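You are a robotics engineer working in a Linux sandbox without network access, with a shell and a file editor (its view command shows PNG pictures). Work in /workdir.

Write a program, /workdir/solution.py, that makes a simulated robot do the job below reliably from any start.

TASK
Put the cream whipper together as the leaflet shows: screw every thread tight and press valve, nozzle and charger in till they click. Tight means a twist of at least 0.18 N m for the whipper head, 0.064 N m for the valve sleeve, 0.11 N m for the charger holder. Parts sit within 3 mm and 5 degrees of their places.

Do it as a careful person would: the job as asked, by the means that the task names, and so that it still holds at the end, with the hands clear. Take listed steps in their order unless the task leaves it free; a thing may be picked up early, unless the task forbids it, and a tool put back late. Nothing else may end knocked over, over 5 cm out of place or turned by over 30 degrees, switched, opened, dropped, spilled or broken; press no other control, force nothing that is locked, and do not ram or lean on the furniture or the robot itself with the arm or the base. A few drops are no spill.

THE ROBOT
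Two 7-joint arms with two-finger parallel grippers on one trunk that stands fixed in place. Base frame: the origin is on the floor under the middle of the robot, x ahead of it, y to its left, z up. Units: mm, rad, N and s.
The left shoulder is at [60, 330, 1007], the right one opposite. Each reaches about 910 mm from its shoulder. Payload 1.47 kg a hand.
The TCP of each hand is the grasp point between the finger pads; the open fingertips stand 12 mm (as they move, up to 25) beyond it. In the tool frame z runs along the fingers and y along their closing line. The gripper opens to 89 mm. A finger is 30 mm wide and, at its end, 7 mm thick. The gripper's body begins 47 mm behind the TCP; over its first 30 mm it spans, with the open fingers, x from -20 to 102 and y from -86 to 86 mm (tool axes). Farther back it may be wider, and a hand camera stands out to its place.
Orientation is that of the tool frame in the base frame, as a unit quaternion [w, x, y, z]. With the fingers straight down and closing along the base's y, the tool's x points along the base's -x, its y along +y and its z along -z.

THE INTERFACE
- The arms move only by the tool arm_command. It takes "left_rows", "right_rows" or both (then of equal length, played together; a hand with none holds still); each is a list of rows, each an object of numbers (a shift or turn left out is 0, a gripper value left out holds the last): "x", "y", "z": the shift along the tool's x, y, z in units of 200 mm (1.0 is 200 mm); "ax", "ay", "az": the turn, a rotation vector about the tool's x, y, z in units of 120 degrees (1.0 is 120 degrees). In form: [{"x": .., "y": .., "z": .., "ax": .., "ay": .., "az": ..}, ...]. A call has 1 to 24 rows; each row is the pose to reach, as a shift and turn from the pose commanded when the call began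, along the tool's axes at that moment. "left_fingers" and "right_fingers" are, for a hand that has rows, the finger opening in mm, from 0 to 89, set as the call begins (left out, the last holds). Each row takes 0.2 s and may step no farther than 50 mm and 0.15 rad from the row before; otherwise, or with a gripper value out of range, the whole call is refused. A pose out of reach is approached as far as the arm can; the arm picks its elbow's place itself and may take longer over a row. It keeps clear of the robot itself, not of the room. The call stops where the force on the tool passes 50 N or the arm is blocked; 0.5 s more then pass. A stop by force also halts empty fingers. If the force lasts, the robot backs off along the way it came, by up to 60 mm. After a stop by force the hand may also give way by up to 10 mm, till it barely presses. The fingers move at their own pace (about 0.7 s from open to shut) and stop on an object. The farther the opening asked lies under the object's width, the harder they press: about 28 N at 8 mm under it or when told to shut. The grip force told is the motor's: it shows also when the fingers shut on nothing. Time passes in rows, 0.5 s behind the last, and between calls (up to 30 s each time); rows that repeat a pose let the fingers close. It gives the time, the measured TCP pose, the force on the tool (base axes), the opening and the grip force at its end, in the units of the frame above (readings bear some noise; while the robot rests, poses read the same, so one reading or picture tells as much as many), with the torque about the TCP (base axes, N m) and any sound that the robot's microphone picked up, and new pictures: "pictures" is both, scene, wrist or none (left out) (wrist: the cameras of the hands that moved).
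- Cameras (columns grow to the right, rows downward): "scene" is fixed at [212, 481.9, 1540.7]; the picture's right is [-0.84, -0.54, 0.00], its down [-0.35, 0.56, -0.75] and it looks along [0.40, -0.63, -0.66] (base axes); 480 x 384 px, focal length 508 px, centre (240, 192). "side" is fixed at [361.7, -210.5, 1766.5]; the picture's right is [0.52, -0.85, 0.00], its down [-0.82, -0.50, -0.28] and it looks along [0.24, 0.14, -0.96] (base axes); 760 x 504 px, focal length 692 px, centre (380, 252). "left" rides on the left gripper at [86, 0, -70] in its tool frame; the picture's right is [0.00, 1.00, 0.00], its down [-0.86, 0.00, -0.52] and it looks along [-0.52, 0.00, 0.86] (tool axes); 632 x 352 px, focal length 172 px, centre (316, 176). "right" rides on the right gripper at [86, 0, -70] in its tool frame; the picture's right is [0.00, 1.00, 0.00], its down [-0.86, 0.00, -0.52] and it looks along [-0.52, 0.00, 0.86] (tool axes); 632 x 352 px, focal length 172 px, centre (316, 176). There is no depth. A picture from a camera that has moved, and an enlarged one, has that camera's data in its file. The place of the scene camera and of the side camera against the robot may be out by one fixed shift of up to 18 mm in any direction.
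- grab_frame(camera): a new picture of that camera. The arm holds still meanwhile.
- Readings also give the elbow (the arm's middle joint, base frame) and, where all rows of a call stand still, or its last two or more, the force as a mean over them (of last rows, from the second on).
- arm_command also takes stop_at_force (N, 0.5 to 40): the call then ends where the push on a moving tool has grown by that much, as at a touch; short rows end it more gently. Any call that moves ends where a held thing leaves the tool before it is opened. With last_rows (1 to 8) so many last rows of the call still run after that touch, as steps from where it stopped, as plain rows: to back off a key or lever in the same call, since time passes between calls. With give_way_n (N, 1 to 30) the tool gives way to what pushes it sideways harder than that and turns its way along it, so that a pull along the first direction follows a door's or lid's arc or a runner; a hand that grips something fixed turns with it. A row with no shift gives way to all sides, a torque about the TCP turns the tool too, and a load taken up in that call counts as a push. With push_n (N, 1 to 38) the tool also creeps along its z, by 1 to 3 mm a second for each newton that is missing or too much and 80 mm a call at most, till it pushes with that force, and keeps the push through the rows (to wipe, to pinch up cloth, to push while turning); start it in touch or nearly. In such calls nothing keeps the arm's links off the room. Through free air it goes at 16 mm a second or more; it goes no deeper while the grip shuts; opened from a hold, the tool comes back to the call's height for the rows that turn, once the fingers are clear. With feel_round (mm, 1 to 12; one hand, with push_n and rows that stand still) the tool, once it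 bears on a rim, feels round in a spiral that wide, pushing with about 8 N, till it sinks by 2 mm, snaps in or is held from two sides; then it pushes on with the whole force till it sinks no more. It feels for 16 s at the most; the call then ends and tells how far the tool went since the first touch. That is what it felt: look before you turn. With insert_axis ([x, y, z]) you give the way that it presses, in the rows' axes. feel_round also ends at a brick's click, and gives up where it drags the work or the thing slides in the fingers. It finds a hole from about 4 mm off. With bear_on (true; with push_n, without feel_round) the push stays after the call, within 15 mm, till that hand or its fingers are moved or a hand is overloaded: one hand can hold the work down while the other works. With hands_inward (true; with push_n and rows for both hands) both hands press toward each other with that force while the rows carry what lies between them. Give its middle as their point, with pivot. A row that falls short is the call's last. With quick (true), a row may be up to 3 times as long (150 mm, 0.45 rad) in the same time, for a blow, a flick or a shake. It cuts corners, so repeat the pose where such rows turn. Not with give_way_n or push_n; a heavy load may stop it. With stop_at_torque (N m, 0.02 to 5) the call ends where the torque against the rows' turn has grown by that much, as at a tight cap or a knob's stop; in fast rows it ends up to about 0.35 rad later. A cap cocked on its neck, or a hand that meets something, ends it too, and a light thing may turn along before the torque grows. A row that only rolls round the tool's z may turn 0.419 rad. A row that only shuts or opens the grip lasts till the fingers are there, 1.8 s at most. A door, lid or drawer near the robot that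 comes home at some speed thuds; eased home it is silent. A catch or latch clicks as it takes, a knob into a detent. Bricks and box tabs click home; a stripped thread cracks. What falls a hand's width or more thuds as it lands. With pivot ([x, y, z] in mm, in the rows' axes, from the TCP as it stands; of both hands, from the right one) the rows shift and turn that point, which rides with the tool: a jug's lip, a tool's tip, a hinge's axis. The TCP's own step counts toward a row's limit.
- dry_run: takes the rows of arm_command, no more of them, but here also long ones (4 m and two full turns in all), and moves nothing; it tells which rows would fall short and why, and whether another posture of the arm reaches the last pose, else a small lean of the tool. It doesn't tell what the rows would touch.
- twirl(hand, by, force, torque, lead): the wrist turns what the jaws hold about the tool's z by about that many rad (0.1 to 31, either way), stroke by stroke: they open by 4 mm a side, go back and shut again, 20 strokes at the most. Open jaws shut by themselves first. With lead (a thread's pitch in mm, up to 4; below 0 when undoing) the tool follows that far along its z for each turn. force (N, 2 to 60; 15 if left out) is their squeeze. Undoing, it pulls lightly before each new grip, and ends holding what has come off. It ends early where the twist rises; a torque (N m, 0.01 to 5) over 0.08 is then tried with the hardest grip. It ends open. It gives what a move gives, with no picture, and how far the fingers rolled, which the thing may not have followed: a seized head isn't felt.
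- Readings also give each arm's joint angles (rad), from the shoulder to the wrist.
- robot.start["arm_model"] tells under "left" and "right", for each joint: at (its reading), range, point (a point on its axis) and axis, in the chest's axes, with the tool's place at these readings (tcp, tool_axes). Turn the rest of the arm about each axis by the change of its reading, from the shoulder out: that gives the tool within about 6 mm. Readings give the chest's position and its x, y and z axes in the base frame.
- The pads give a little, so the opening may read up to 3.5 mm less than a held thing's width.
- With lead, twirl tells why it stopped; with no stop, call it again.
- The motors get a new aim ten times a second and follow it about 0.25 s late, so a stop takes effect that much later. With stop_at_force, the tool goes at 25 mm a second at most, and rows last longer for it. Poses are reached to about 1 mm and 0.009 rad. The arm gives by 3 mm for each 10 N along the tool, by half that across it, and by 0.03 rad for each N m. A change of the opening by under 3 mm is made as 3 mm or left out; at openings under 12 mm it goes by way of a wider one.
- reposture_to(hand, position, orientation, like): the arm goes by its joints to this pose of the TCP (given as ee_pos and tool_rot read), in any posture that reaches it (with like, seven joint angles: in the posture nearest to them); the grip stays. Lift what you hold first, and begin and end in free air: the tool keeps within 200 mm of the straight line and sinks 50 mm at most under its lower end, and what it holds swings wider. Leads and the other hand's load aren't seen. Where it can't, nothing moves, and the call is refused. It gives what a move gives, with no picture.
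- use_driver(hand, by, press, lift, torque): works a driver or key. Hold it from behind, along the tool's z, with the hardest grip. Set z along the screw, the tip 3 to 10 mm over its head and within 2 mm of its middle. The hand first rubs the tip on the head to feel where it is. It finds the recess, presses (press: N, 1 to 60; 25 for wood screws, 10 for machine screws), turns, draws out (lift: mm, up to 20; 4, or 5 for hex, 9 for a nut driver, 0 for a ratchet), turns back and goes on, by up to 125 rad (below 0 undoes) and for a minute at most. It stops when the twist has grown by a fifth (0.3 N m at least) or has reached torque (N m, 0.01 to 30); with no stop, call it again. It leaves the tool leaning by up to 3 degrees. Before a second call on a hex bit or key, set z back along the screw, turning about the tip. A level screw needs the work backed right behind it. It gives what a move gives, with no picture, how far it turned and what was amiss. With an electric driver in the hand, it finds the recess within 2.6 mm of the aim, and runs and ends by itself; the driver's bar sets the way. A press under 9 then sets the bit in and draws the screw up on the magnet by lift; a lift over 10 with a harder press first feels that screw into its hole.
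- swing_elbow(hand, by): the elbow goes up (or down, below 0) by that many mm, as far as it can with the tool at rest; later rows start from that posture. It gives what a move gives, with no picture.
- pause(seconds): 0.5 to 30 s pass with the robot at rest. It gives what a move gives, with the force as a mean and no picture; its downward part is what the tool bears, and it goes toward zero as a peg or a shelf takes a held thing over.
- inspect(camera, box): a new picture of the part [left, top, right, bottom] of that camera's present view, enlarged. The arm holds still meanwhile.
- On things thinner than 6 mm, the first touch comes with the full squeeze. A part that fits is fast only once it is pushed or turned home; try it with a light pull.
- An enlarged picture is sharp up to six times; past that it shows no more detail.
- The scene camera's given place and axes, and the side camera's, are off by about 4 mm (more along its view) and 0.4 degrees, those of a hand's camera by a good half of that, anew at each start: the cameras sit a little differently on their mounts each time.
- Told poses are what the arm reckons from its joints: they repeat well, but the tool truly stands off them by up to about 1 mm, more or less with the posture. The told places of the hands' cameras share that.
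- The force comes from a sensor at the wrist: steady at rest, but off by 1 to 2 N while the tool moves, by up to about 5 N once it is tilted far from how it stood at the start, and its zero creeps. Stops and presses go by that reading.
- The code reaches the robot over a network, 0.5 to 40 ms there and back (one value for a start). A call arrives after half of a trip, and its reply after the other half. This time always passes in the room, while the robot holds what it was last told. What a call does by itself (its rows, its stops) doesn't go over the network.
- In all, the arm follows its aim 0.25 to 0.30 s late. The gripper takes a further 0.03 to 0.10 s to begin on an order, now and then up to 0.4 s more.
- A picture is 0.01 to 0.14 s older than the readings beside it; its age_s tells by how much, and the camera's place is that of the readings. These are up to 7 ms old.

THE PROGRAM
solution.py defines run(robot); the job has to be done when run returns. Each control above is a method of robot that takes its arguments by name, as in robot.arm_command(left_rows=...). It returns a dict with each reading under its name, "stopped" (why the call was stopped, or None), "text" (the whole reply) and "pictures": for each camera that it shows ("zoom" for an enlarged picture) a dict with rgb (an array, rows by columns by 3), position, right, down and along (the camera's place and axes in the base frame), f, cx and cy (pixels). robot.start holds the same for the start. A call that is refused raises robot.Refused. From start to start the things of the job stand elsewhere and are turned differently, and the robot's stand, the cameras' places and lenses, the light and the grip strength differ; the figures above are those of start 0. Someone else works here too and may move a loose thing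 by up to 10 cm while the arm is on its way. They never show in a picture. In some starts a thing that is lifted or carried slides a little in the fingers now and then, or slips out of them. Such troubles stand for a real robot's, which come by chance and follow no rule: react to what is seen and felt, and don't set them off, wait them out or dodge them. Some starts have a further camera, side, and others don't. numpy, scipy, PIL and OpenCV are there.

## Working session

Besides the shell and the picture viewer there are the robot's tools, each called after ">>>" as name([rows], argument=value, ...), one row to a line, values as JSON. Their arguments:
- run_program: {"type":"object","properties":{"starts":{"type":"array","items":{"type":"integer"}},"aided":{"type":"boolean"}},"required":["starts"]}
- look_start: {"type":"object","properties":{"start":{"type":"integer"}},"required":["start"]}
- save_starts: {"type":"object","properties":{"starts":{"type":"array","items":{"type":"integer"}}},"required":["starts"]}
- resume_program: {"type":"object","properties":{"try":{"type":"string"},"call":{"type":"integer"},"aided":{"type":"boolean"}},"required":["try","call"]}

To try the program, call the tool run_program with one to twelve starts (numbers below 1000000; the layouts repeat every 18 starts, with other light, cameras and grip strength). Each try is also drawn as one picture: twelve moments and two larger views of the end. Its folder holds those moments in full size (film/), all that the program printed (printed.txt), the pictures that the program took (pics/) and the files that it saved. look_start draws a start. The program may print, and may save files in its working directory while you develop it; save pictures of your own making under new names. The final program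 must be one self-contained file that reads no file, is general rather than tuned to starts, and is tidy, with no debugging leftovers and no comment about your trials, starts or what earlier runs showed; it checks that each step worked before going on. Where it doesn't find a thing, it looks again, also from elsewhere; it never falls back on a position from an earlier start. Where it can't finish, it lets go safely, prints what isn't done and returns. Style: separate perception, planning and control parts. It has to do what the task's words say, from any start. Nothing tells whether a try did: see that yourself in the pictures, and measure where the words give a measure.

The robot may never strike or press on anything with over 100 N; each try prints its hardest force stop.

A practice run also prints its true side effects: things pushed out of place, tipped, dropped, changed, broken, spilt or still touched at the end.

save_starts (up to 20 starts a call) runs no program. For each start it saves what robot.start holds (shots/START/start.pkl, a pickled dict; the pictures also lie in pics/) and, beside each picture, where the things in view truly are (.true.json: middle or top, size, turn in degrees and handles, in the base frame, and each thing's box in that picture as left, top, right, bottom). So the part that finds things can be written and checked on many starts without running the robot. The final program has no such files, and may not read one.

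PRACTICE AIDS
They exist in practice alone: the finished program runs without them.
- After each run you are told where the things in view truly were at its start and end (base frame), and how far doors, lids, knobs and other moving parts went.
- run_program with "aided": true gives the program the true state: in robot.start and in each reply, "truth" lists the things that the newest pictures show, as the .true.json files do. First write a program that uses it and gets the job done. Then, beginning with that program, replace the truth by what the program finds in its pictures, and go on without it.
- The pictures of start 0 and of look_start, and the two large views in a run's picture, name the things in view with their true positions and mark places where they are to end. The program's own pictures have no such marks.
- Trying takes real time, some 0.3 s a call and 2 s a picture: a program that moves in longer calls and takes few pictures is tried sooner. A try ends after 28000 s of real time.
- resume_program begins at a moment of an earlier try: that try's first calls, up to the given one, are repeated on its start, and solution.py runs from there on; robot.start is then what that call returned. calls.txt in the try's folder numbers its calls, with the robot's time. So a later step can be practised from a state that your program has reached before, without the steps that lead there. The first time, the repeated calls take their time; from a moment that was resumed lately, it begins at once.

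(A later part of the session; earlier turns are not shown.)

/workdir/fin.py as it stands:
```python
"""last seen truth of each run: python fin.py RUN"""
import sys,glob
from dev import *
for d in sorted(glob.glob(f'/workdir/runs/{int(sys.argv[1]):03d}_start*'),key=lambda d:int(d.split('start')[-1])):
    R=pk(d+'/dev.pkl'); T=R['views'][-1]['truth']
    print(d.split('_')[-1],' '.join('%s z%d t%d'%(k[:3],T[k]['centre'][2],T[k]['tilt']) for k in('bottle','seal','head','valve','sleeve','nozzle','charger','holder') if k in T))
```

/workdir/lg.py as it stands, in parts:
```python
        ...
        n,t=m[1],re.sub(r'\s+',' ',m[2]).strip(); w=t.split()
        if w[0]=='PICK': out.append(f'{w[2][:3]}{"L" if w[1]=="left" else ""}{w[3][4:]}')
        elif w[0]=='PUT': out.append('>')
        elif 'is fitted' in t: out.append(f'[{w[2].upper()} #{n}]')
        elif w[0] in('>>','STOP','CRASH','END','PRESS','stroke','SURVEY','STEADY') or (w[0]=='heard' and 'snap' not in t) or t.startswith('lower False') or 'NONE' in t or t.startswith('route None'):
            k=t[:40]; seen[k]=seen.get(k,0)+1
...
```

>>> run_program(starts=[6,7,8,9,10,11,12,13,14,15,16,17], aided=true)

```text
start 6: the program ran to its end; ended at 1134 s after 658 calls; force stops 0; side effects: none; picture: runs/036_start6/film.png
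truly, at the start (base frame, mm): whipper bottle middle [670.0, -124.0, 847.0], turned -111.0 degrees; red seal middle [560.0, -31.0, 785.0], turned 66.0 degrees; whipper head middle [528.0, 120.0, 804.0], turned 134.0 degrees; blue valve middle [750.0, 128.0, 787.0], turned -7.0 degrees; valve sleeve middle [688.0, -23.0, 791.0], turned -22.0 degrees; star nozzle middle [576.0, 259.0, 788.0], turned 96.0 degrees; cream charger middle [700.0, 267.0, 789.0], turned 145.0 degrees; charger holder middle [646.0, 157.0, 803.0], turned -113.0 degrees
truly, at the end (base frame, mm): whipper bottle middle [626.0, -306.0, 847.0], turned -116.0 degrees; red seal middle [626.0, -305.0, 913.0], turned 77.0 degrees; whipper head middle [634.0, -308.0, 920.0], turned -105.0 degrees; blue valve middle [630.0, -291.0, 941.0], turned -117.0 degrees; valve sleeve middle [630.0, -291.0, 946.0], turned -103.0 degrees; star nozzle middle [630.0, -291.0, 974.0], turned -82.0 degrees; cream charger middle [622.0, -321.0, 964.0], turned 97.0 degrees; charger holder middle [622.0, -320.0, 966.0], turned -120.0 degrees
truly, parts that move: kitchen scale tare button slides from 0 (shut) to 2 (open) mm: -0 at the start, -0 to -0 on the way, -0 at the end; blender speed dial turns from 0 (shut) to 135 (open) degrees: 0 at the start, 0 to 0 on the way, 0 at the end

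start 7: the program ran to its end; ended at 617 s after 600 calls; force stops 0; side effects: none; picture: runs/036_start7/film.png
truly, at the start (base frame, mm): whipper bottle middle [625.0, -49.0, 847.0], turned -75.0 degrees; red seal middle [621.0, 66.0, 793.0], turned -4.0 degrees; whipper head middle [509.0, -66.0, 800.0], turned 162.0 degrees; blue valve middle [738.0, 184.0, 787.0], turned -56.0 degrees; valve sleeve middle [461.0, 224.0, 791.0], turned 8.0 degrees; star nozzle middle [491.0, 189.0, 788.0], turned -150.0 degrees; cream charger middle [546.0, 267.0, 799.0], turned -105.0 degrees; charger holder middle [702.0, 275.0, 793.0], turned -15.0 degrees; whipper parts board middle [595.0, 175.0, 794.0], turned -90.0 degrees
truly, at the end (base frame, mm): whipper bottle middle [578.0, -350.0, 847.0], turned -75.0 degrees; red seal middle [579.0, -350.0, 913.0], turned -59.0 degrees; whipper head middle [509.0, -66.0, 800.0], turned 162.0 degrees; blue valve middle [738.0, 184.0, 787.0], turned -56.0 degrees; valve sleeve middle [547.0, 17.0, 791.0], turned -90.0 degrees; star nozzle middle [607.0, -1.0, 788.0], turned -45.0 degrees; cream charger middle [607.0, -60.0, 789.0], turned -90.0 degrees; charger holder middle [607.0, -119.0, 794.0], turned -90.0 degrees; teaspoon middle [842.0, -376.0, 834.0], turned -75.0 degrees; small black cup middle [848.0, -405.0, 808.0], turned -90.0 degrees; leaflet middle [837.0, -56.0, 913.0], turned -90.0 degrees; blender speed dial middle [856.0, -591.0, 857.0], turned to 0.0 degrees (shut 0.0, open 135.0); steel saucepan middle [1018.0, -295.0, 840.0], turned 82.0 degrees
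truly, parts that move: kitchen scale tare button slides from 0 (shut) to 2 (open) mm: -0 at the start, -0 to -0 on the way, -0 at the end; blender speed dial turns from 0 (shut) to 135 (open) degrees: 0 at the start, 0 to 0 on the way, 0 at the end

start 8: the program ran to its end; ended at 270 s after 271 calls; force stops 0; side effects: none; picture: runs/036_start8/film.png
truly, at the start (base frame, mm): whipper bottle middle [657.0, -213.0, 847.0], turned -80.0 degrees; red seal middle [575.0, 6.0, 791.0], turned 95.0 degrees; whipper head middle [742.0, -81.0, 806.0], turned 175.0 degrees; blue valve middle [661.0, 90.0, 797.0], turned 51.0 degrees; valve sleeve middle [742.0, -169.0, 791.0], turned -178.0 degrees; star nozzle middle [553.0, 181.0, 788.0], turned 74.0 degrees; cream charger middle [581.0, -121.0, 789.0], turned -98.0 degrees; charger holder middle [677.0, 172.0, 794.0], turned 178.0 degrees; freezer door middle [718.0, 608.0, 1265.0], turned to 0.0 degrees (shut 0.0, open 112.0)
truly, at the end (base frame, mm): whipper bottle middle [657.0, -213.0, 847.0], turned -80.0 degrees; red seal middle [575.0, 6.0, 791.0], turned 95.0 degrees; whipper head middle [742.0, -81.0, 806.0], turned 175.0 degrees; blue valve middle [661.0, 90.0, 797.0], turned 51.0 degrees; valve sleeve middle [742.0, -169.0, 791.0], turned -178.0 degrees; star nozzle middle [553.0, 181.0, 788.0], turned 74.0 degrees; cream charger middle [581.0, -121.0, 789.0], turned -98.0 degrees; charger holder middle [677.0, 172.0, 794.0], turned 178.0 degrees; whipper parts board middle [671.0, 26.0, 794.0], turned -95.0 degrees; kitchen scale tare button middle [804.0, 65.0, 799.0], slid to -0.0 (shut 0.0, open 2.0); kitchen scale middle [890.0, 120.0, 789.0], turned -90.0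 degrees; leaflet middle [900.0, -218.0, 913.0], turned -91.0 degrees
truly, parts that move: freezer door turns from 0 (shut) to 112 (open) degrees: 0 at the start, 0 to 0 on the way, 0 at the end; kitchen scale tare button slides from 0 (shut) to 2 (open) mm: -0 at the start, -0 to -0 on the way, -0 at the end

start 9: the program ran to its end; ended at 1388 s after 834 calls; force stops 0; side effects: none; picture: runs/036_start9/film.png
truly, at the start (base frame, mm): whipper bottle middle [665.0, -282.0, 847.0], turned -79.0 degrees; red seal middle [561.0, 106.0, 785.0], turned 144.0 degrees; whipper head middle [562.0, -231.0, 800.0], turned 82.0 degrees; blue valve middle [707.0, 126.0, 787.0], turned 140.0 degrees; valve sleeve middle [585.0, -4.0, 801.0], turned -42.0 degrees; star nozzle middle [641.0, 133.0, 788.0], turned 148.0 degrees; cream charger middle [734.0, -263.0, 789.0], turned 151.0 degrees; charger holder middle [577.0, -70.0, 803.0], turned 92.0 degrees
truly, at the end (base frame, mm): whipper bottle middle [584.0, -338.0, 847.0], turned -119.0 degrees; red seal middle [585.0, -338.0, 913.0], turned 36.0 degrees; whipper head middle [593.0, -339.0, 920.0], turned -95.0 degrees; blue valve middle [584.0, -328.0, 947.0], turned -72.0 degrees; valve sleeve middle [598.0, -440.0, 798.0], turned 162.0 degrees; star nozzle middle [661.0, -122.0, 798.0], turned -117.0 degrees; cream charger middle [734.0, -263.0, 789.0], turned 151.0 degrees; charger holder middle [581.0, -70.0, 804.0], turned 23.0 degrees; teaspoon middle [892.0, -576.0, 834.0], turned -75.0 degrees; small black cup middle [898.0, -605.0, 808.0], turned -90.0 degrees
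truly, parts that move: kitchen scale tare button slides from 0 (shut) to 2 (open) mm: -0 at the start, -0 to -0 on the way, -0 at the end

start 10: the program ran to its end; ended at 977 s after 610 calls; force stops 0; side effects: none; picture: runs/036_start10/film.png
truly, at the start (base frame, mm): whipper bottle middle [637.0, -69.0, 847.0], turned -90.0 degrees; red seal middle [640.0, -179.0, 785.0], turned -103.0 degrees; whipper head middle [622.0, 53.0, 800.0], turned 63.0 degrees; blue valve middle [514.0, 3.0, 787.0], turned 81.0 degrees; valve sleeve middle [459.0, 268.0, 791.0], turned -157.0 degrees; star nozzle middle [515.0, 76.0, 788.0], turned -116.0 degrees; cream charger middle [619.0, 322.0, 789.0], turned 84.0 degrees; charger holder middle [705.0, -53.0, 793.0], turned -167.0 degrees; whipper parts board middle [598.0, 192.0, 794.0], turned -96.0 degrees
truly, at the end (base frame, mm): whipper bottle middle [579.0, -337.0, 847.0], turned -96.0 degrees; red seal middle [579.0, -336.0, 913.0], turned -79.0 degrees; whipper head middle [588.0, -339.0, 920.0], turned -102.0 degrees; blue valve middle [582.0, -321.0, 941.0], turned -91.0 degrees; valve sleeve middle [582.0, -321.0, 946.0], turned -27.0 degrees; star nozzle middle [582.0, -321.0, 974.0], turned -78.0 degrees; cream charger middle [576.0, -352.0, 964.0], turned 43.0 degrees; charger holder middle [576.0, -351.0, 966.0], turned -105.0 degrees
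truly, parts that move: kitchen scale tare button slides from 0 (shut) to 2 (open) mm: -0 at the start, -0 to -0 on the way, -0 at the end; blender speed dial turns from 0 (shut) to 135 (open) degrees: 0 at the start, 0 to 0 on the way, 0 at the end; pulse button slides from 0 (shut) to 3 (open) mm: -0 at the start, -0 to -0 on the way, -0 at the end

start 11: the program ran to its end; ended at 1008 s after 611 calls; force stops 0; side effects: none; picture: runs/036_start11/film.png
truly, at the start (base frame, mm): whipper bottle middle [616.0, -86.0, 847.0], turned -90.0 degrees; red seal middle [484.0, 4.0, 785.0], turned -174.0 degrees; whipper head middle [663.0, 24.0, 800.0], turned 75.0 degrees; blue valve middle [587.0, 139.0, 797.0], turned 175.0 degrees; valve sleeve middle [604.0, 320.0, 791.0], turned -144.0 degrees; star nozzle middle [661.0, 335.0, 788.0], turned 136.0 degrees; cream charger middle [545.0, 201.0, 799.0], turned -93.0 degrees; charger holder middle [633.0, 92.0, 803.0], turned 33.0 degrees; whipper parts board middle [615.0, 174.0, 794.0], turned -89.0 degrees; kitchen scale tare button middle [754.0, 215.0, 799.0], slid to -0.0 (shut 0.0, open 2.0)
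truly, at the end (base frame, mm): whipper bottle middle [579.0, -335.0, 847.0], turned -96.0 degrees; red seal middle [580.0, -335.0, 913.0], turned -169.0 degrees; whipper head middle [588.0, -337.0, 920.0], turned -102.0 degrees; blue valve middle [582.0, -320.0, 941.0], turned -132.0 degrees; valve sleeve middle [582.0, -320.0, 946.0], turned -151.0 degrees; star nozzle middle [582.0, -320.0, 974.0], turned -77.0 degrees; cream charger middle [576.0, -350.0, 963.0], turned -103.0 degrees; charger holder middle [576.0, -350.0, 966.0], turned -121.0 degrees
truly, parts that move: kitchen scale tare button slides from 0 (shut) to 2 (open) mm: -0 at the start, -0 to -0 on the way, -0 at the end; blender speed dial turns from 0 (shut) to 135 (open) degrees: 0 at the start, 0 to 0 on the way, 0 at the end; pulse button slides from 0 (shut) to 3 (open) mm: -0 at the start, -0 to -0 on the way, -0 at the end

start 12: the program ran to its end; ended at 1123 s after 676 calls; force stops 0; side effects: none; picture: runs/036_start12/film.png
truly, at the start (base frame, mm): whipper bottle middle [686.0, -60.0, 847.0], turned -110.0 degrees; red seal middle [570.0, 338.0, 785.0], turned 171.0 degrees; whipper head middle [552.0, 10.0, 800.0], turned 53.0 degrees; blue valve middle [650.0, 47.0, 787.0], turned 90.0 degrees; valve sleeve middle [518.0, 96.0, 791.0], turned 92.0 degrees; star nozzle middle [520.0, 231.0, 788.0], turned -133.0 degrees; cream charger middle [731.0, 291.0, 796.0], turned -35.0 degrees; charger holder middle [519.0, 191.0, 793.0], turned 43.0 degrees; whipper parts board middle [639.0, 188.0, 794.0], turned -88.0 degrees
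truly, at the end (base frame, mm): whipper bottle middle [625.0, -307.0, 847.0], turned -115.0 degrees; red seal middle [625.0, -306.0, 913.0], turned 80.0 degrees; whipper head middle [633.0, -309.0, 920.0], turned -104.0 degrees; blue valve middle [629.0, -291.0, 941.0], turned -91.0 degrees; valve sleeve middle [629.0, -291.0, 946.0], turned -120.0 degrees; star nozzle middle [629.0, -291.0, 974.0], turned 9.0 degrees; cream charger middle [621.0, -321.0, 964.0], turned -91.0 degrees; charger holder middle [621.0, -321.0, 966.0], turned -89.0 degrees
truly, parts that move: kitchen scale tare button slides from 0 (shut) to 2 (open) mm: -0 at the start, -0 to -0 on the way, -0 at the end; blender speed dial turns from 0 (shut) to 135 (open) degrees: 0 at the start, 0 to 0 on the way, 0 at the end; pulse button slides from 0 (shut) to 3 (open) mm: -0 at the start, -0 to -0 on the way, -0 at the end

start 13: the program ran to its end; ended at 282 s after 278 calls; force stops 0; side effects: none; picture: runs/036_start13/film.png
truly, at the start (base frame, mm): whipper bottle middle [691.0, -221.0, 847.0], turned -87.0 degrees; red seal middle [601.0, -124.0, 785.0], turned -90.0 degrees; whipper head middle [644.0, 199.0, 800.0], turned 82.0 degrees; blue valve middle [529.0, 111.0, 787.0], turned 166.0 degrees; valve sleeve middle [539.0, -105.0, 791.0], turned 170.0 degrees; star nozzle middle [707.0, 151.0, 788.0], turned 148.0 degrees; cream charger middle [760.0, -56.0, 789.0], turned -89.0 degrees; charger holder middle [601.0, -270.0, 793.0], turned 60.0 degrees; whipper parts board middle [645.0, 25.0, 794.0], turned -90.0 degrees
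truly, at the end (base frame, mm): whipper bottle middle [691.0, -221.0, 847.0], turned -87.0 degrees; red seal middle [601.0, -124.0, 785.0], turned -90.0 degrees; whipper head middle [643.0, 201.0, 800.0], turned 81.0 degrees; blue valve middle [529.0, 111.0, 787.0], turned 166.0 degrees; valve sleeve middle [539.0, -105.0, 791.0], turned 170.0 degrees; star nozzle middle [707.0, 151.0, 788.0], turned 148.0 degrees; cream charger middle [760.0, -56.0, 789.0], turned -89.0 degrees; charger holder middle [601.0, -270.0, 793.0], turned 60.0 degrees; kitchen scale tare button middle [804.0, 65.0, 799.0], slid to -0.0 (shut 0.0, open 2.0); whipper parts board middle [645.0, 25.0, 794.0], turned -90.0 degrees; kitchen scale middle [890.0, 120.0, 789.0], turned -90.0 degrees; leaflet middle [887.0, -197.0, 913.0], turned -91.0 degrees
truly, parts that move: kitchen scale tare button slides from 0 (shut) to 2 (open) mm: -0 at the start, -0 to -0 on the way, -0 at the end

start 14: the program ran to its end; ended at 2326 s after 1403 calls; force stops 0; side effects: none; picture: runs/036_start14/film.png
truly, at the start (base frame, mm): whipper bottle middle [661.0, -144.0, 847.0], turned -82.0 degrees; red seal middle [741.0, -31.0, 785.0], turned -120.0 degrees; whipper head middle [647.0, 96.0, 810.0], turned -36.0 degrees; blue valve middle [519.0, -7.0, 787.0], turned 119.0 degrees; valve sleeve middle [610.0, -76.0, 791.0], turned 98.0 degrees; star nozzle middle [726.0, 137.0, 799.0], turned 128.0 degrees; cream charger middle [607.0, 298.0, 789.0], turned 111.0 degrees; charger holder middle [524.0, 36.0, 793.0], turned 47.0 degrees
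truly, at the end (base frame, mm): whipper bottle middle [626.0, -303.0, 847.0], turned -93.0 degrees; red seal middle [627.0, -302.0, 913.0], turned 163.0 degrees; whipper head middle [634.0, -305.0, 920.0], turned -107.0 degrees; blue valve middle [631.0, -290.0, 947.0], turned -119.0 degrees; valve sleeve middle [610.0, -76.0, 791.0], turned 98.0 degrees; star nozzle middle [697.0, -193.0, 788.0], turned 90.0 degrees; cream charger middle [716.0, -253.0, 789.0], turned 135.0 degrees; charger holder middle [635.0, -417.0, 794.0], turned -90.0 degrees
truly, parts that move: kitchen scale tare button slides from 0 (shut) to 2 (open) mm: -0 at the start, -0 to -0 on the way, -0 at the end; blender speed dial turns from 0 (shut) to 135 (open) degrees: 0 at the start, 0 to 0 on the way, 0 at the end

start 15: the program ran to its end; ended at 919 s after 571 calls; force stops 0; side effects: none; picture: runs/036_start15/film.png
truly, at the start (base frame, mm): whipper bottle middle [658.0, -165.0, 847.0], turned -74.0 degrees; red seal middle [557.0, -202.0, 785.0], turned 78.0 degrees; whipper head middle [514.0, -58.0, 800.0], turned 81.0 degrees; blue valve middle [676.0, -86.0, 787.0], turned 116.0 degrees; valve sleeve middle [721.0, -65.0, 791.0], turned 73.0 degrees; star nozzle middle [480.0, 21.0, 788.0], turned -178.0 degrees; cream charger middle [477.0, 102.0, 789.0], turned 48.0 degrees; charger holder middle [467.0, 197.0, 793.0], turned -86.0 degrees; whipper parts board middle [595.0, 75.0, 794.0], turned -90.0 degrees
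truly, at the end (base frame, mm): whipper bottle middle [575.0, -351.0, 847.0], turned -75.0 degrees; red seal middle [576.0, -352.0, 913.0], turned 81.0 degrees; whipper head middle [584.0, -353.0, 920.0], turned -97.0 degrees; blue valve middle [578.0, -336.0, 941.0], turned -93.0 degrees; valve sleeve middle [578.0, -336.0, 946.0], turned -48.0 degrees; star nozzle middle [578.0, -336.0, 974.0], turned -121.0 degrees; cream charger middle [573.0, -366.0, 964.0], turned -27.0 degrees; charger holder middle [574.0, -366.0, 966.0], turned -84.0 degrees
truly, parts that move: kitchen scale tare button slides from 0 (shut) to 2 (open) mm: -0 at the start, -0 to -0 on the way, -0 at the end; blender speed dial turns from 0 (shut) to 135 (open) degrees: 0 at the start, 0 to 0 on the way, 0 at the end

start 16: the program ran to its end; ended at 963 s after 582 calls; force stops 0; side effects: none; picture: runs/036_start16/film.png
truly, at the start (base frame, mm): whipper bottle middle [710.0, -231.0, 847.0], turned -81.0 degrees; red seal middle [552.0, 184.0, 785.0], turned -18.0 degrees; whipper head middle [597.0, -152.0, 800.0], turned -4.0 degrees; blue valve middle [582.0, 10.0, 797.0], turned 81.0 degrees; valve sleeve middle [652.0, -39.0, 801.0], turned -2.0 degrees; star nozzle middle [509.0, 20.0, 788.0], turned -177.0 degrees; cream charger middle [614.0, 168.0, 789.0], turned 79.0 degrees; charger holder middle [513.0, -26.0, 793.0], turned 155.0 degrees; whipper parts board middle [662.0, 12.0, 794.0], turned -90.0 degrees
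truly, at the end (base frame, mm): whipper bottle middle [625.0, -308.0, 847.0], turned -120.0 degrees; red seal middle [625.0, -309.0, 913.0], turned -136.0 degrees; whipper head middle [633.0, -309.0, 920.0], turned -95.0 degrees; blue valve middle [626.0, -292.0, 941.0], turned -93.0 degrees; valve sleeve middle [626.0, -292.0, 946.0], turned -96.0 degrees; star nozzle middle [626.0, -292.0, 974.0], turned -73.0 degrees; cream charger middle [623.0, -323.0, 964.0], turned -58.0 degrees; charger holder middle [623.0, -322.0, 966.0], turned -80.0 degrees
truly, parts that move: kitchen scale tare button slides from 0 (shut) to 2 (open) mm: -0 at the start, -0 to -0 on the way, -0 at the end; blender speed dial turns from 0 (shut) to 135 (open) degrees: 0 at the start, 0 to 0 on the way, 0 at the end; pulse button slides from 0 (shut) to 3 (open) mm: -0 at the start, -0 to -0 on the way, -0 at the end

start 17: the program ran to its end; ended at 996 s after 600 calls; force stops 0; side effects: none; picture: runs/036_start17/film.png
truly, at the start (base frame, mm): whipper bottle middle [646.0, -125.0, 847.0], turned -110.0 degrees; red seal middle [504.0, -60.0, 785.0], turned 132.0 degrees; whipper head middle [657.0, 260.0, 800.0], turned 28.0 degrees; blue valve middle [497.0, 254.0, 787.0], turned 69.0 degrees; valve sleeve middle [717.0, 5.0, 791.0], turned -164.0 degrees; star nozzle middle [571.0, -46.0, 788.0], turned 53.0 degrees; cream charger middle [558.0, -120.0, 789.0], turned -145.0 degrees; charger holder middle [502.0, 71.0, 799.0], turned 147.0 degrees; whipper parts board middle [608.0, 107.0, 794.0], turned -86.0 degrees
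truly, at the end (base frame, mm): whipper bottle middle [579.0, -338.0, 847.0], turned -119.0 degrees; red seal middle [579.0, -338.0, 913.0], turned 133.0 degrees; whipper head middle [587.0, -340.0, 920.0], turned -107.0 degrees; blue valve middle [583.0, -322.0, 941.0], turned -119.0 degrees; valve sleeve middle [583.0, -322.0, 946.0], turned -105.0 degrees; star nozzle middle [583.0, -323.0, 974.0], turned -86.0 degrees; cream charger middle [574.0, -351.0, 964.0], turned 179.0 degrees; charger holder middle [575.0, -352.0, 966.0], turned -95.0 degrees
truly, parts that move: kitchen scale tare button slides from 0 (shut) to 2 (open) mm: -0 at the start, -0 to -0 on the way, -0 at the end; blender speed dial turns from 0 (shut) to 135 (open) degrees: 0 at the start, 0 to 0 on the way, 0 at the end
```

```bash
cd /workdir; sed -i "s/out.append(f'\[{w\[2\].upper()} #{n}\]')/out.append(f'[{w[2][:2].upper()}#{n}]')/; s/ or (w\[0\]=='heard'/ or (w[0]=='heard'/" lg.py; sed -i "s/if w\[0\]=='PICK':/if w[0] in('SURVEY','STEADY') and not any(w[0] in o for o in out[:0]) and seen.setdefault(w[0]+'1',n)==n: continue\n        if w[0]=='stroke' and w[1]=='True': out.append('T'+str(max(map(int,w[2:]))))\n        elif w[0]=='PICK':/" lg.py; python lg.py 36 | sed 's/>> The whipper is together./OK/; s/stopped in row [0-9]* (\(.\)[a-z]* hand): /\1:/g'; python fin.py 36 | sed -E 's/ z[0-9]+ t0//g; s/ (bot|sea|hea|val|sle|noz|cha|hol)( |$)/ /g' | cut -c1-120
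```

```text
== 036_start6
bot0.0 > hea0.5 > valL2.0 > nozL0.0 > noz0.1 > chaL0.1 > cha0.1 > <#210 STOP r:the held thing left the tool ['travel', 'put_down', 'relay']> <#210 !r:the held thing left the tool.> hol1.8 > sea0.0 [SE#277] hea0.0 T347 [HE#357] val0.1 [VA#383] sle0.1 T150 [SL#468] noz0.0 [NO#495] cha0.1 <#508 route None 19s [626.7 33.8 840.4] [ 595.1 -424. 991.8]> <#508 !there is no free way for the hand.> > cha0.0 <#526 STOP r:the held thing left the tool ['travel', 'put_on', 'fit_next']> <#526 !r:the held thing left the tool.> cha1.6 [CH#555] hol0.0 T290 [HO#650] <#657 OK> <#657 END real 1403s cpu 148s>
== 036_start7
bot0.0 > sle0.1 > nozL1.9 > chaL1.1 > holL1.9 > <#197 !the left hand cannot get at the bottle.> <#197 STEADY> sea1.5 <#232 lower False off [0.1 0. 6.6]> <#233 STOP r:the held thing left the tool ['go', 'put_on', 'fit_next']> <#237 !the seal does not show in the hand.> <#240 see seal NONE [240]> <#242 see seal NONE [242]> <#242 !the seal is not where it was.> <#242 SURVEY> <#302 !not found: seal.> <#302 SURVEY> <#332 see seal NONE [330, 332]> <#336 see seal NONE [334, 336]> <#336 !the seal is not where it was.> <#368 see seal NONE [365, 368]> <#372 see seal NONE [370, 372]> <#403 see seal NONE [401, 403]> <#407 see seal NONE [405, 407]> <#460 !not found: seal.> <#490 see seal NONE [488, 490]> <#494 see seal NONE [492, 494]> <#525 see seal NONE [523, 525]> <#531 see seal NONE [528, 531]> <#561 see seal NONE [559, 561]> <#565 see seal NONE [563, 565]> <#596 see seal NONE [594, 596]> <#600 see seal NONE [598, 600]> <#600 END real 642s cpu 86s>
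== 036_start8
<#87 see head NONE [84, 87]> <#92 see head NONE [89, 92]> <#92 !the head is not where it was.> <#92 SURVEY> <#147 see head NONE [145, 147]> <#151 see head NONE [149, 151]> <#151 !the head is not where it was.> <#151 SURVEY> <#207 see head NONE [205, 207]> <#211 see head NONE [209, 211]> <#267 see head NONE [265, 267]> <#271 see head NONE [269, 271]> <#271 END real 446s cpu 109s>
== 036_start9
bot0.0 > sea0.0 > hea0.0 > valL0.1 > val0.1 > noz0.6 > sea0.0 [SE#220] hea0.0 T423 <#308 PRESS swivel 0.71> [HE#321] val0.1 <#334 STOP r:the held thing left the tool ['travel', 'put_on', 'fit_next']> <#334 !r:the held thing left the tool.> val0.2 <#361 PRESS valve> <#371 PRESS valve> [VA#784] sle0.2 <#802 !the sleeve cannot be fitted as it is held.> > <#819 !the sleeve cannot be grasped.> <#824 !the sleeve cannot be grasped.> <#834 END real 1531s cpu 108s>
== 036_start10
bot0.0 > val0.1 > sle1.0 <#105 !the sleeve has moved.> sle0.1 > noz1.0 > chaL0.4 > <#166 STOP l:the held thing left the tool ['travel', 'put_down', 'relay']> <#166 !l:the held thing left the tool.> cha0.9 > sea0.0 <#219 STOP r:the held thing left the tool ['go', 'pick', 'fit_next']> <#219 !r:the held thing left the tool.> sea0.0 [SE#241] hea0.2 T303 [HE#343] val0.1 [VA#371] sle0.1 T143 [SL#451] noz0.0 [NO#479] cha0.0 [CH#506] hol0.3 T207 [HO#603] <#610 OK> <#610 END real 1218s cpu 77s>
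== 036_start11
bot0.0 > val0.5 > sleL0.1 > nozL0.1 > cha0.9 > hol1.0 > sea0.5 [SE#236] hea0.5 T433 [HE#341] val0.1 [VA#368] sle0.1 T167 [SL#451] noz0.1 [NO#479] cha0.0 [CH#507] hol0.0 T233 [HO#604] <#611 OK> <#611 END real 1245s cpu 91s>
== 036_start12
bot0.5 > <#69 STOP r:the held thing left the tool ['travel', 'put_down', 'move_bottle']> <#69 !r:the held thing left the tool.> <#74 see bottle NONE [72, 74]> bot0.0 > seaL0.0 > val0.1 > sle0.1 > nozL1.4 > noz0.4 > chaL1.2 > hol0.1 > sea0.0 [SE#291] hea0.0 T353 [HE#383] val0.0 [VA#409] sle0.0 <#429 lower False off [ 0.4 -3.1 17.5]> <#437 lower False off [-0.5 0.6 7.7]> T133 [SL#504] noz0.0 [NO#532] cha0.0 <#542 !the fingers met something on their way to the charger.> cha0.3 <#551 !the fingers met something on their way to the charger.> cha0.5 [CH#577] hol0.1 T293 [HO#669] <#676 OK> <#676 END real 1340s cpu 93s>
== 036_start13
<#86 see head NONE [84, 86]> <#92 see head NONE [89, 92]> <#92 !the head is not where it was.> <#92 SURVEY> <#148 see head NONE [146, 148]> <#154 see head NONE [151, 154]> <#154 !the head is not where it was.> <#154 SURVEY> <#210 see head NONE [208, 210]> <#216 see head NONE [213, 216]> <#272 see head NONE [270, 272]> <#278 see head NONE [275, 278]> <#278 END real 448s cpu 109s>
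== 036_start14
bot0.0 > sea0.5 > hea0.5 > val0.5 > nozL0.1 > noz0.1 > chaL0.0 > <#197 STOP l:the held thing left the tool ['travel', 'put_down', 'relay']> <#197 !l:the held thing left the tool.> chaL0.4 > cha0.1 > hol0.1 > sea0.0 <#302 STOP r:the held thing left the tool ['grip', 'pick', 'fit_next']> [SE#315] hea0.0 T430 [HE#414] val0.1 <#442 PRESS valve> <#451 PRESS valve> <#1403 >> Not fitted: valve, sleeve, nozzle, charger, holder.> <#1403 END real 2545s cpu 130s>
== 036_start15
bot0.0 > noz0.1 > cha0.2 > hol0.1 > sea1.4 [SE#182] hea0.4 T403 [HE#282] val0.0 > val0.0 [VA#330] sle0.2 T137 [SL#411] noz0.1 [NO#440] cha0.1 [CH#468] hol0.1 T243 [HO#563] <#570 OK> <#570 END real 1217s cpu 80s>
== 036_start16
bot0.0 > sea0.4 > noz0.6 > <#127 see charger NONE [125, 127]> chaL0.0 > hol0.1 > sea0.0 [SE#217] hea1.1 T320 <#295 PRESS swivel 0.67> [HE#308] val0.2 [VA#335] sle0.1 T153 [SL#412] noz0.1 <#440 PRESS square> [NO#451] cha0.1 [CH#480] hol0.1 T217 [HO#575] <#582 OK> <#582 END real 1198s cpu 88s>
== 036_start17
bot0.0 > heaL0.1 > valL0.0 > sleL1.5 > hol0.4 > sea0.0 [SE#220] hea0.0 T400 [HE#319] val0.0 [VA#346] sle0.2 T177 [SL#426] noz0.2 [NO#453] cha0.0 <#466 STOP r:the held thing left the tool ['travel', 'put_on', 'fit_next']> <#466 !r:the held thing left the tool.> cha0.1 [CH#498] hol0.1 T247 [HO#593] <#600 OK> <#600 END real 1264s cpu 93s>
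start6 sea val noz z964 t1 
start7 sea val z787 t90 z791 t90 z788 t90 z789 t90 z794 t90
start8 sea z791 t25 z806 t18 z797 t90 z791 t90 z788 t90 z789 t90 z794 t90
start9 sea val z947 t103 noz z798 t99 z789 t90 z804 t90
start10 sea val noz z964 t1 
start11 sea val noz z963 t1 
start12 sea val noz z974 t1 z964 t1 
start13 sea val z787 t90 z791 t90 z788 t90 z789 t90 z793 t90
start14 sea val z947 t12 z791 t90 z788 t90 z789 t90 z794 t90
start15 sea val noz z964 t1 
start16 sea val noz z974 t1 z964 t1 
start17 sea val noz z974 t1 z964 t1 
```

```bash
cd /workdir; ls; wc -l src/*
```

```text
__pycache__
base0.py
build.py
c0.py
c1.py
c2.py
c3.py
c4.py
c5.py
c6.py
c7.py
cal.pkl
collect1.py
dev.py
dry.py
ed.py
fin.py
final.py
g.py
hd.py
hd2.py
ih.py
k0.py
k1.py
k2.py
k3.py
lg.py
mounts.pkl
p0.py
p1.py
pics
ref.pkl
runs
s1.py
s2.py
s3.py
s4.py
shim.py
shim_solution.py
shots
solution.py
src
start0
t0.py
t1.py
tr.sh
view
xp.py
      0 src/__pycache__
     94 src/a_geometry.py
    233 src/b_shapes.py
    193 src/c_fit.py
    217 src/d_find.py
    150 src/e_kinematics.py
    336 src/f_plan.py
    162 src/g_arm.py
    278 src/h_cell.py
    214 src/i_handle.py
    307 src/j_job.py
   2184 total
```

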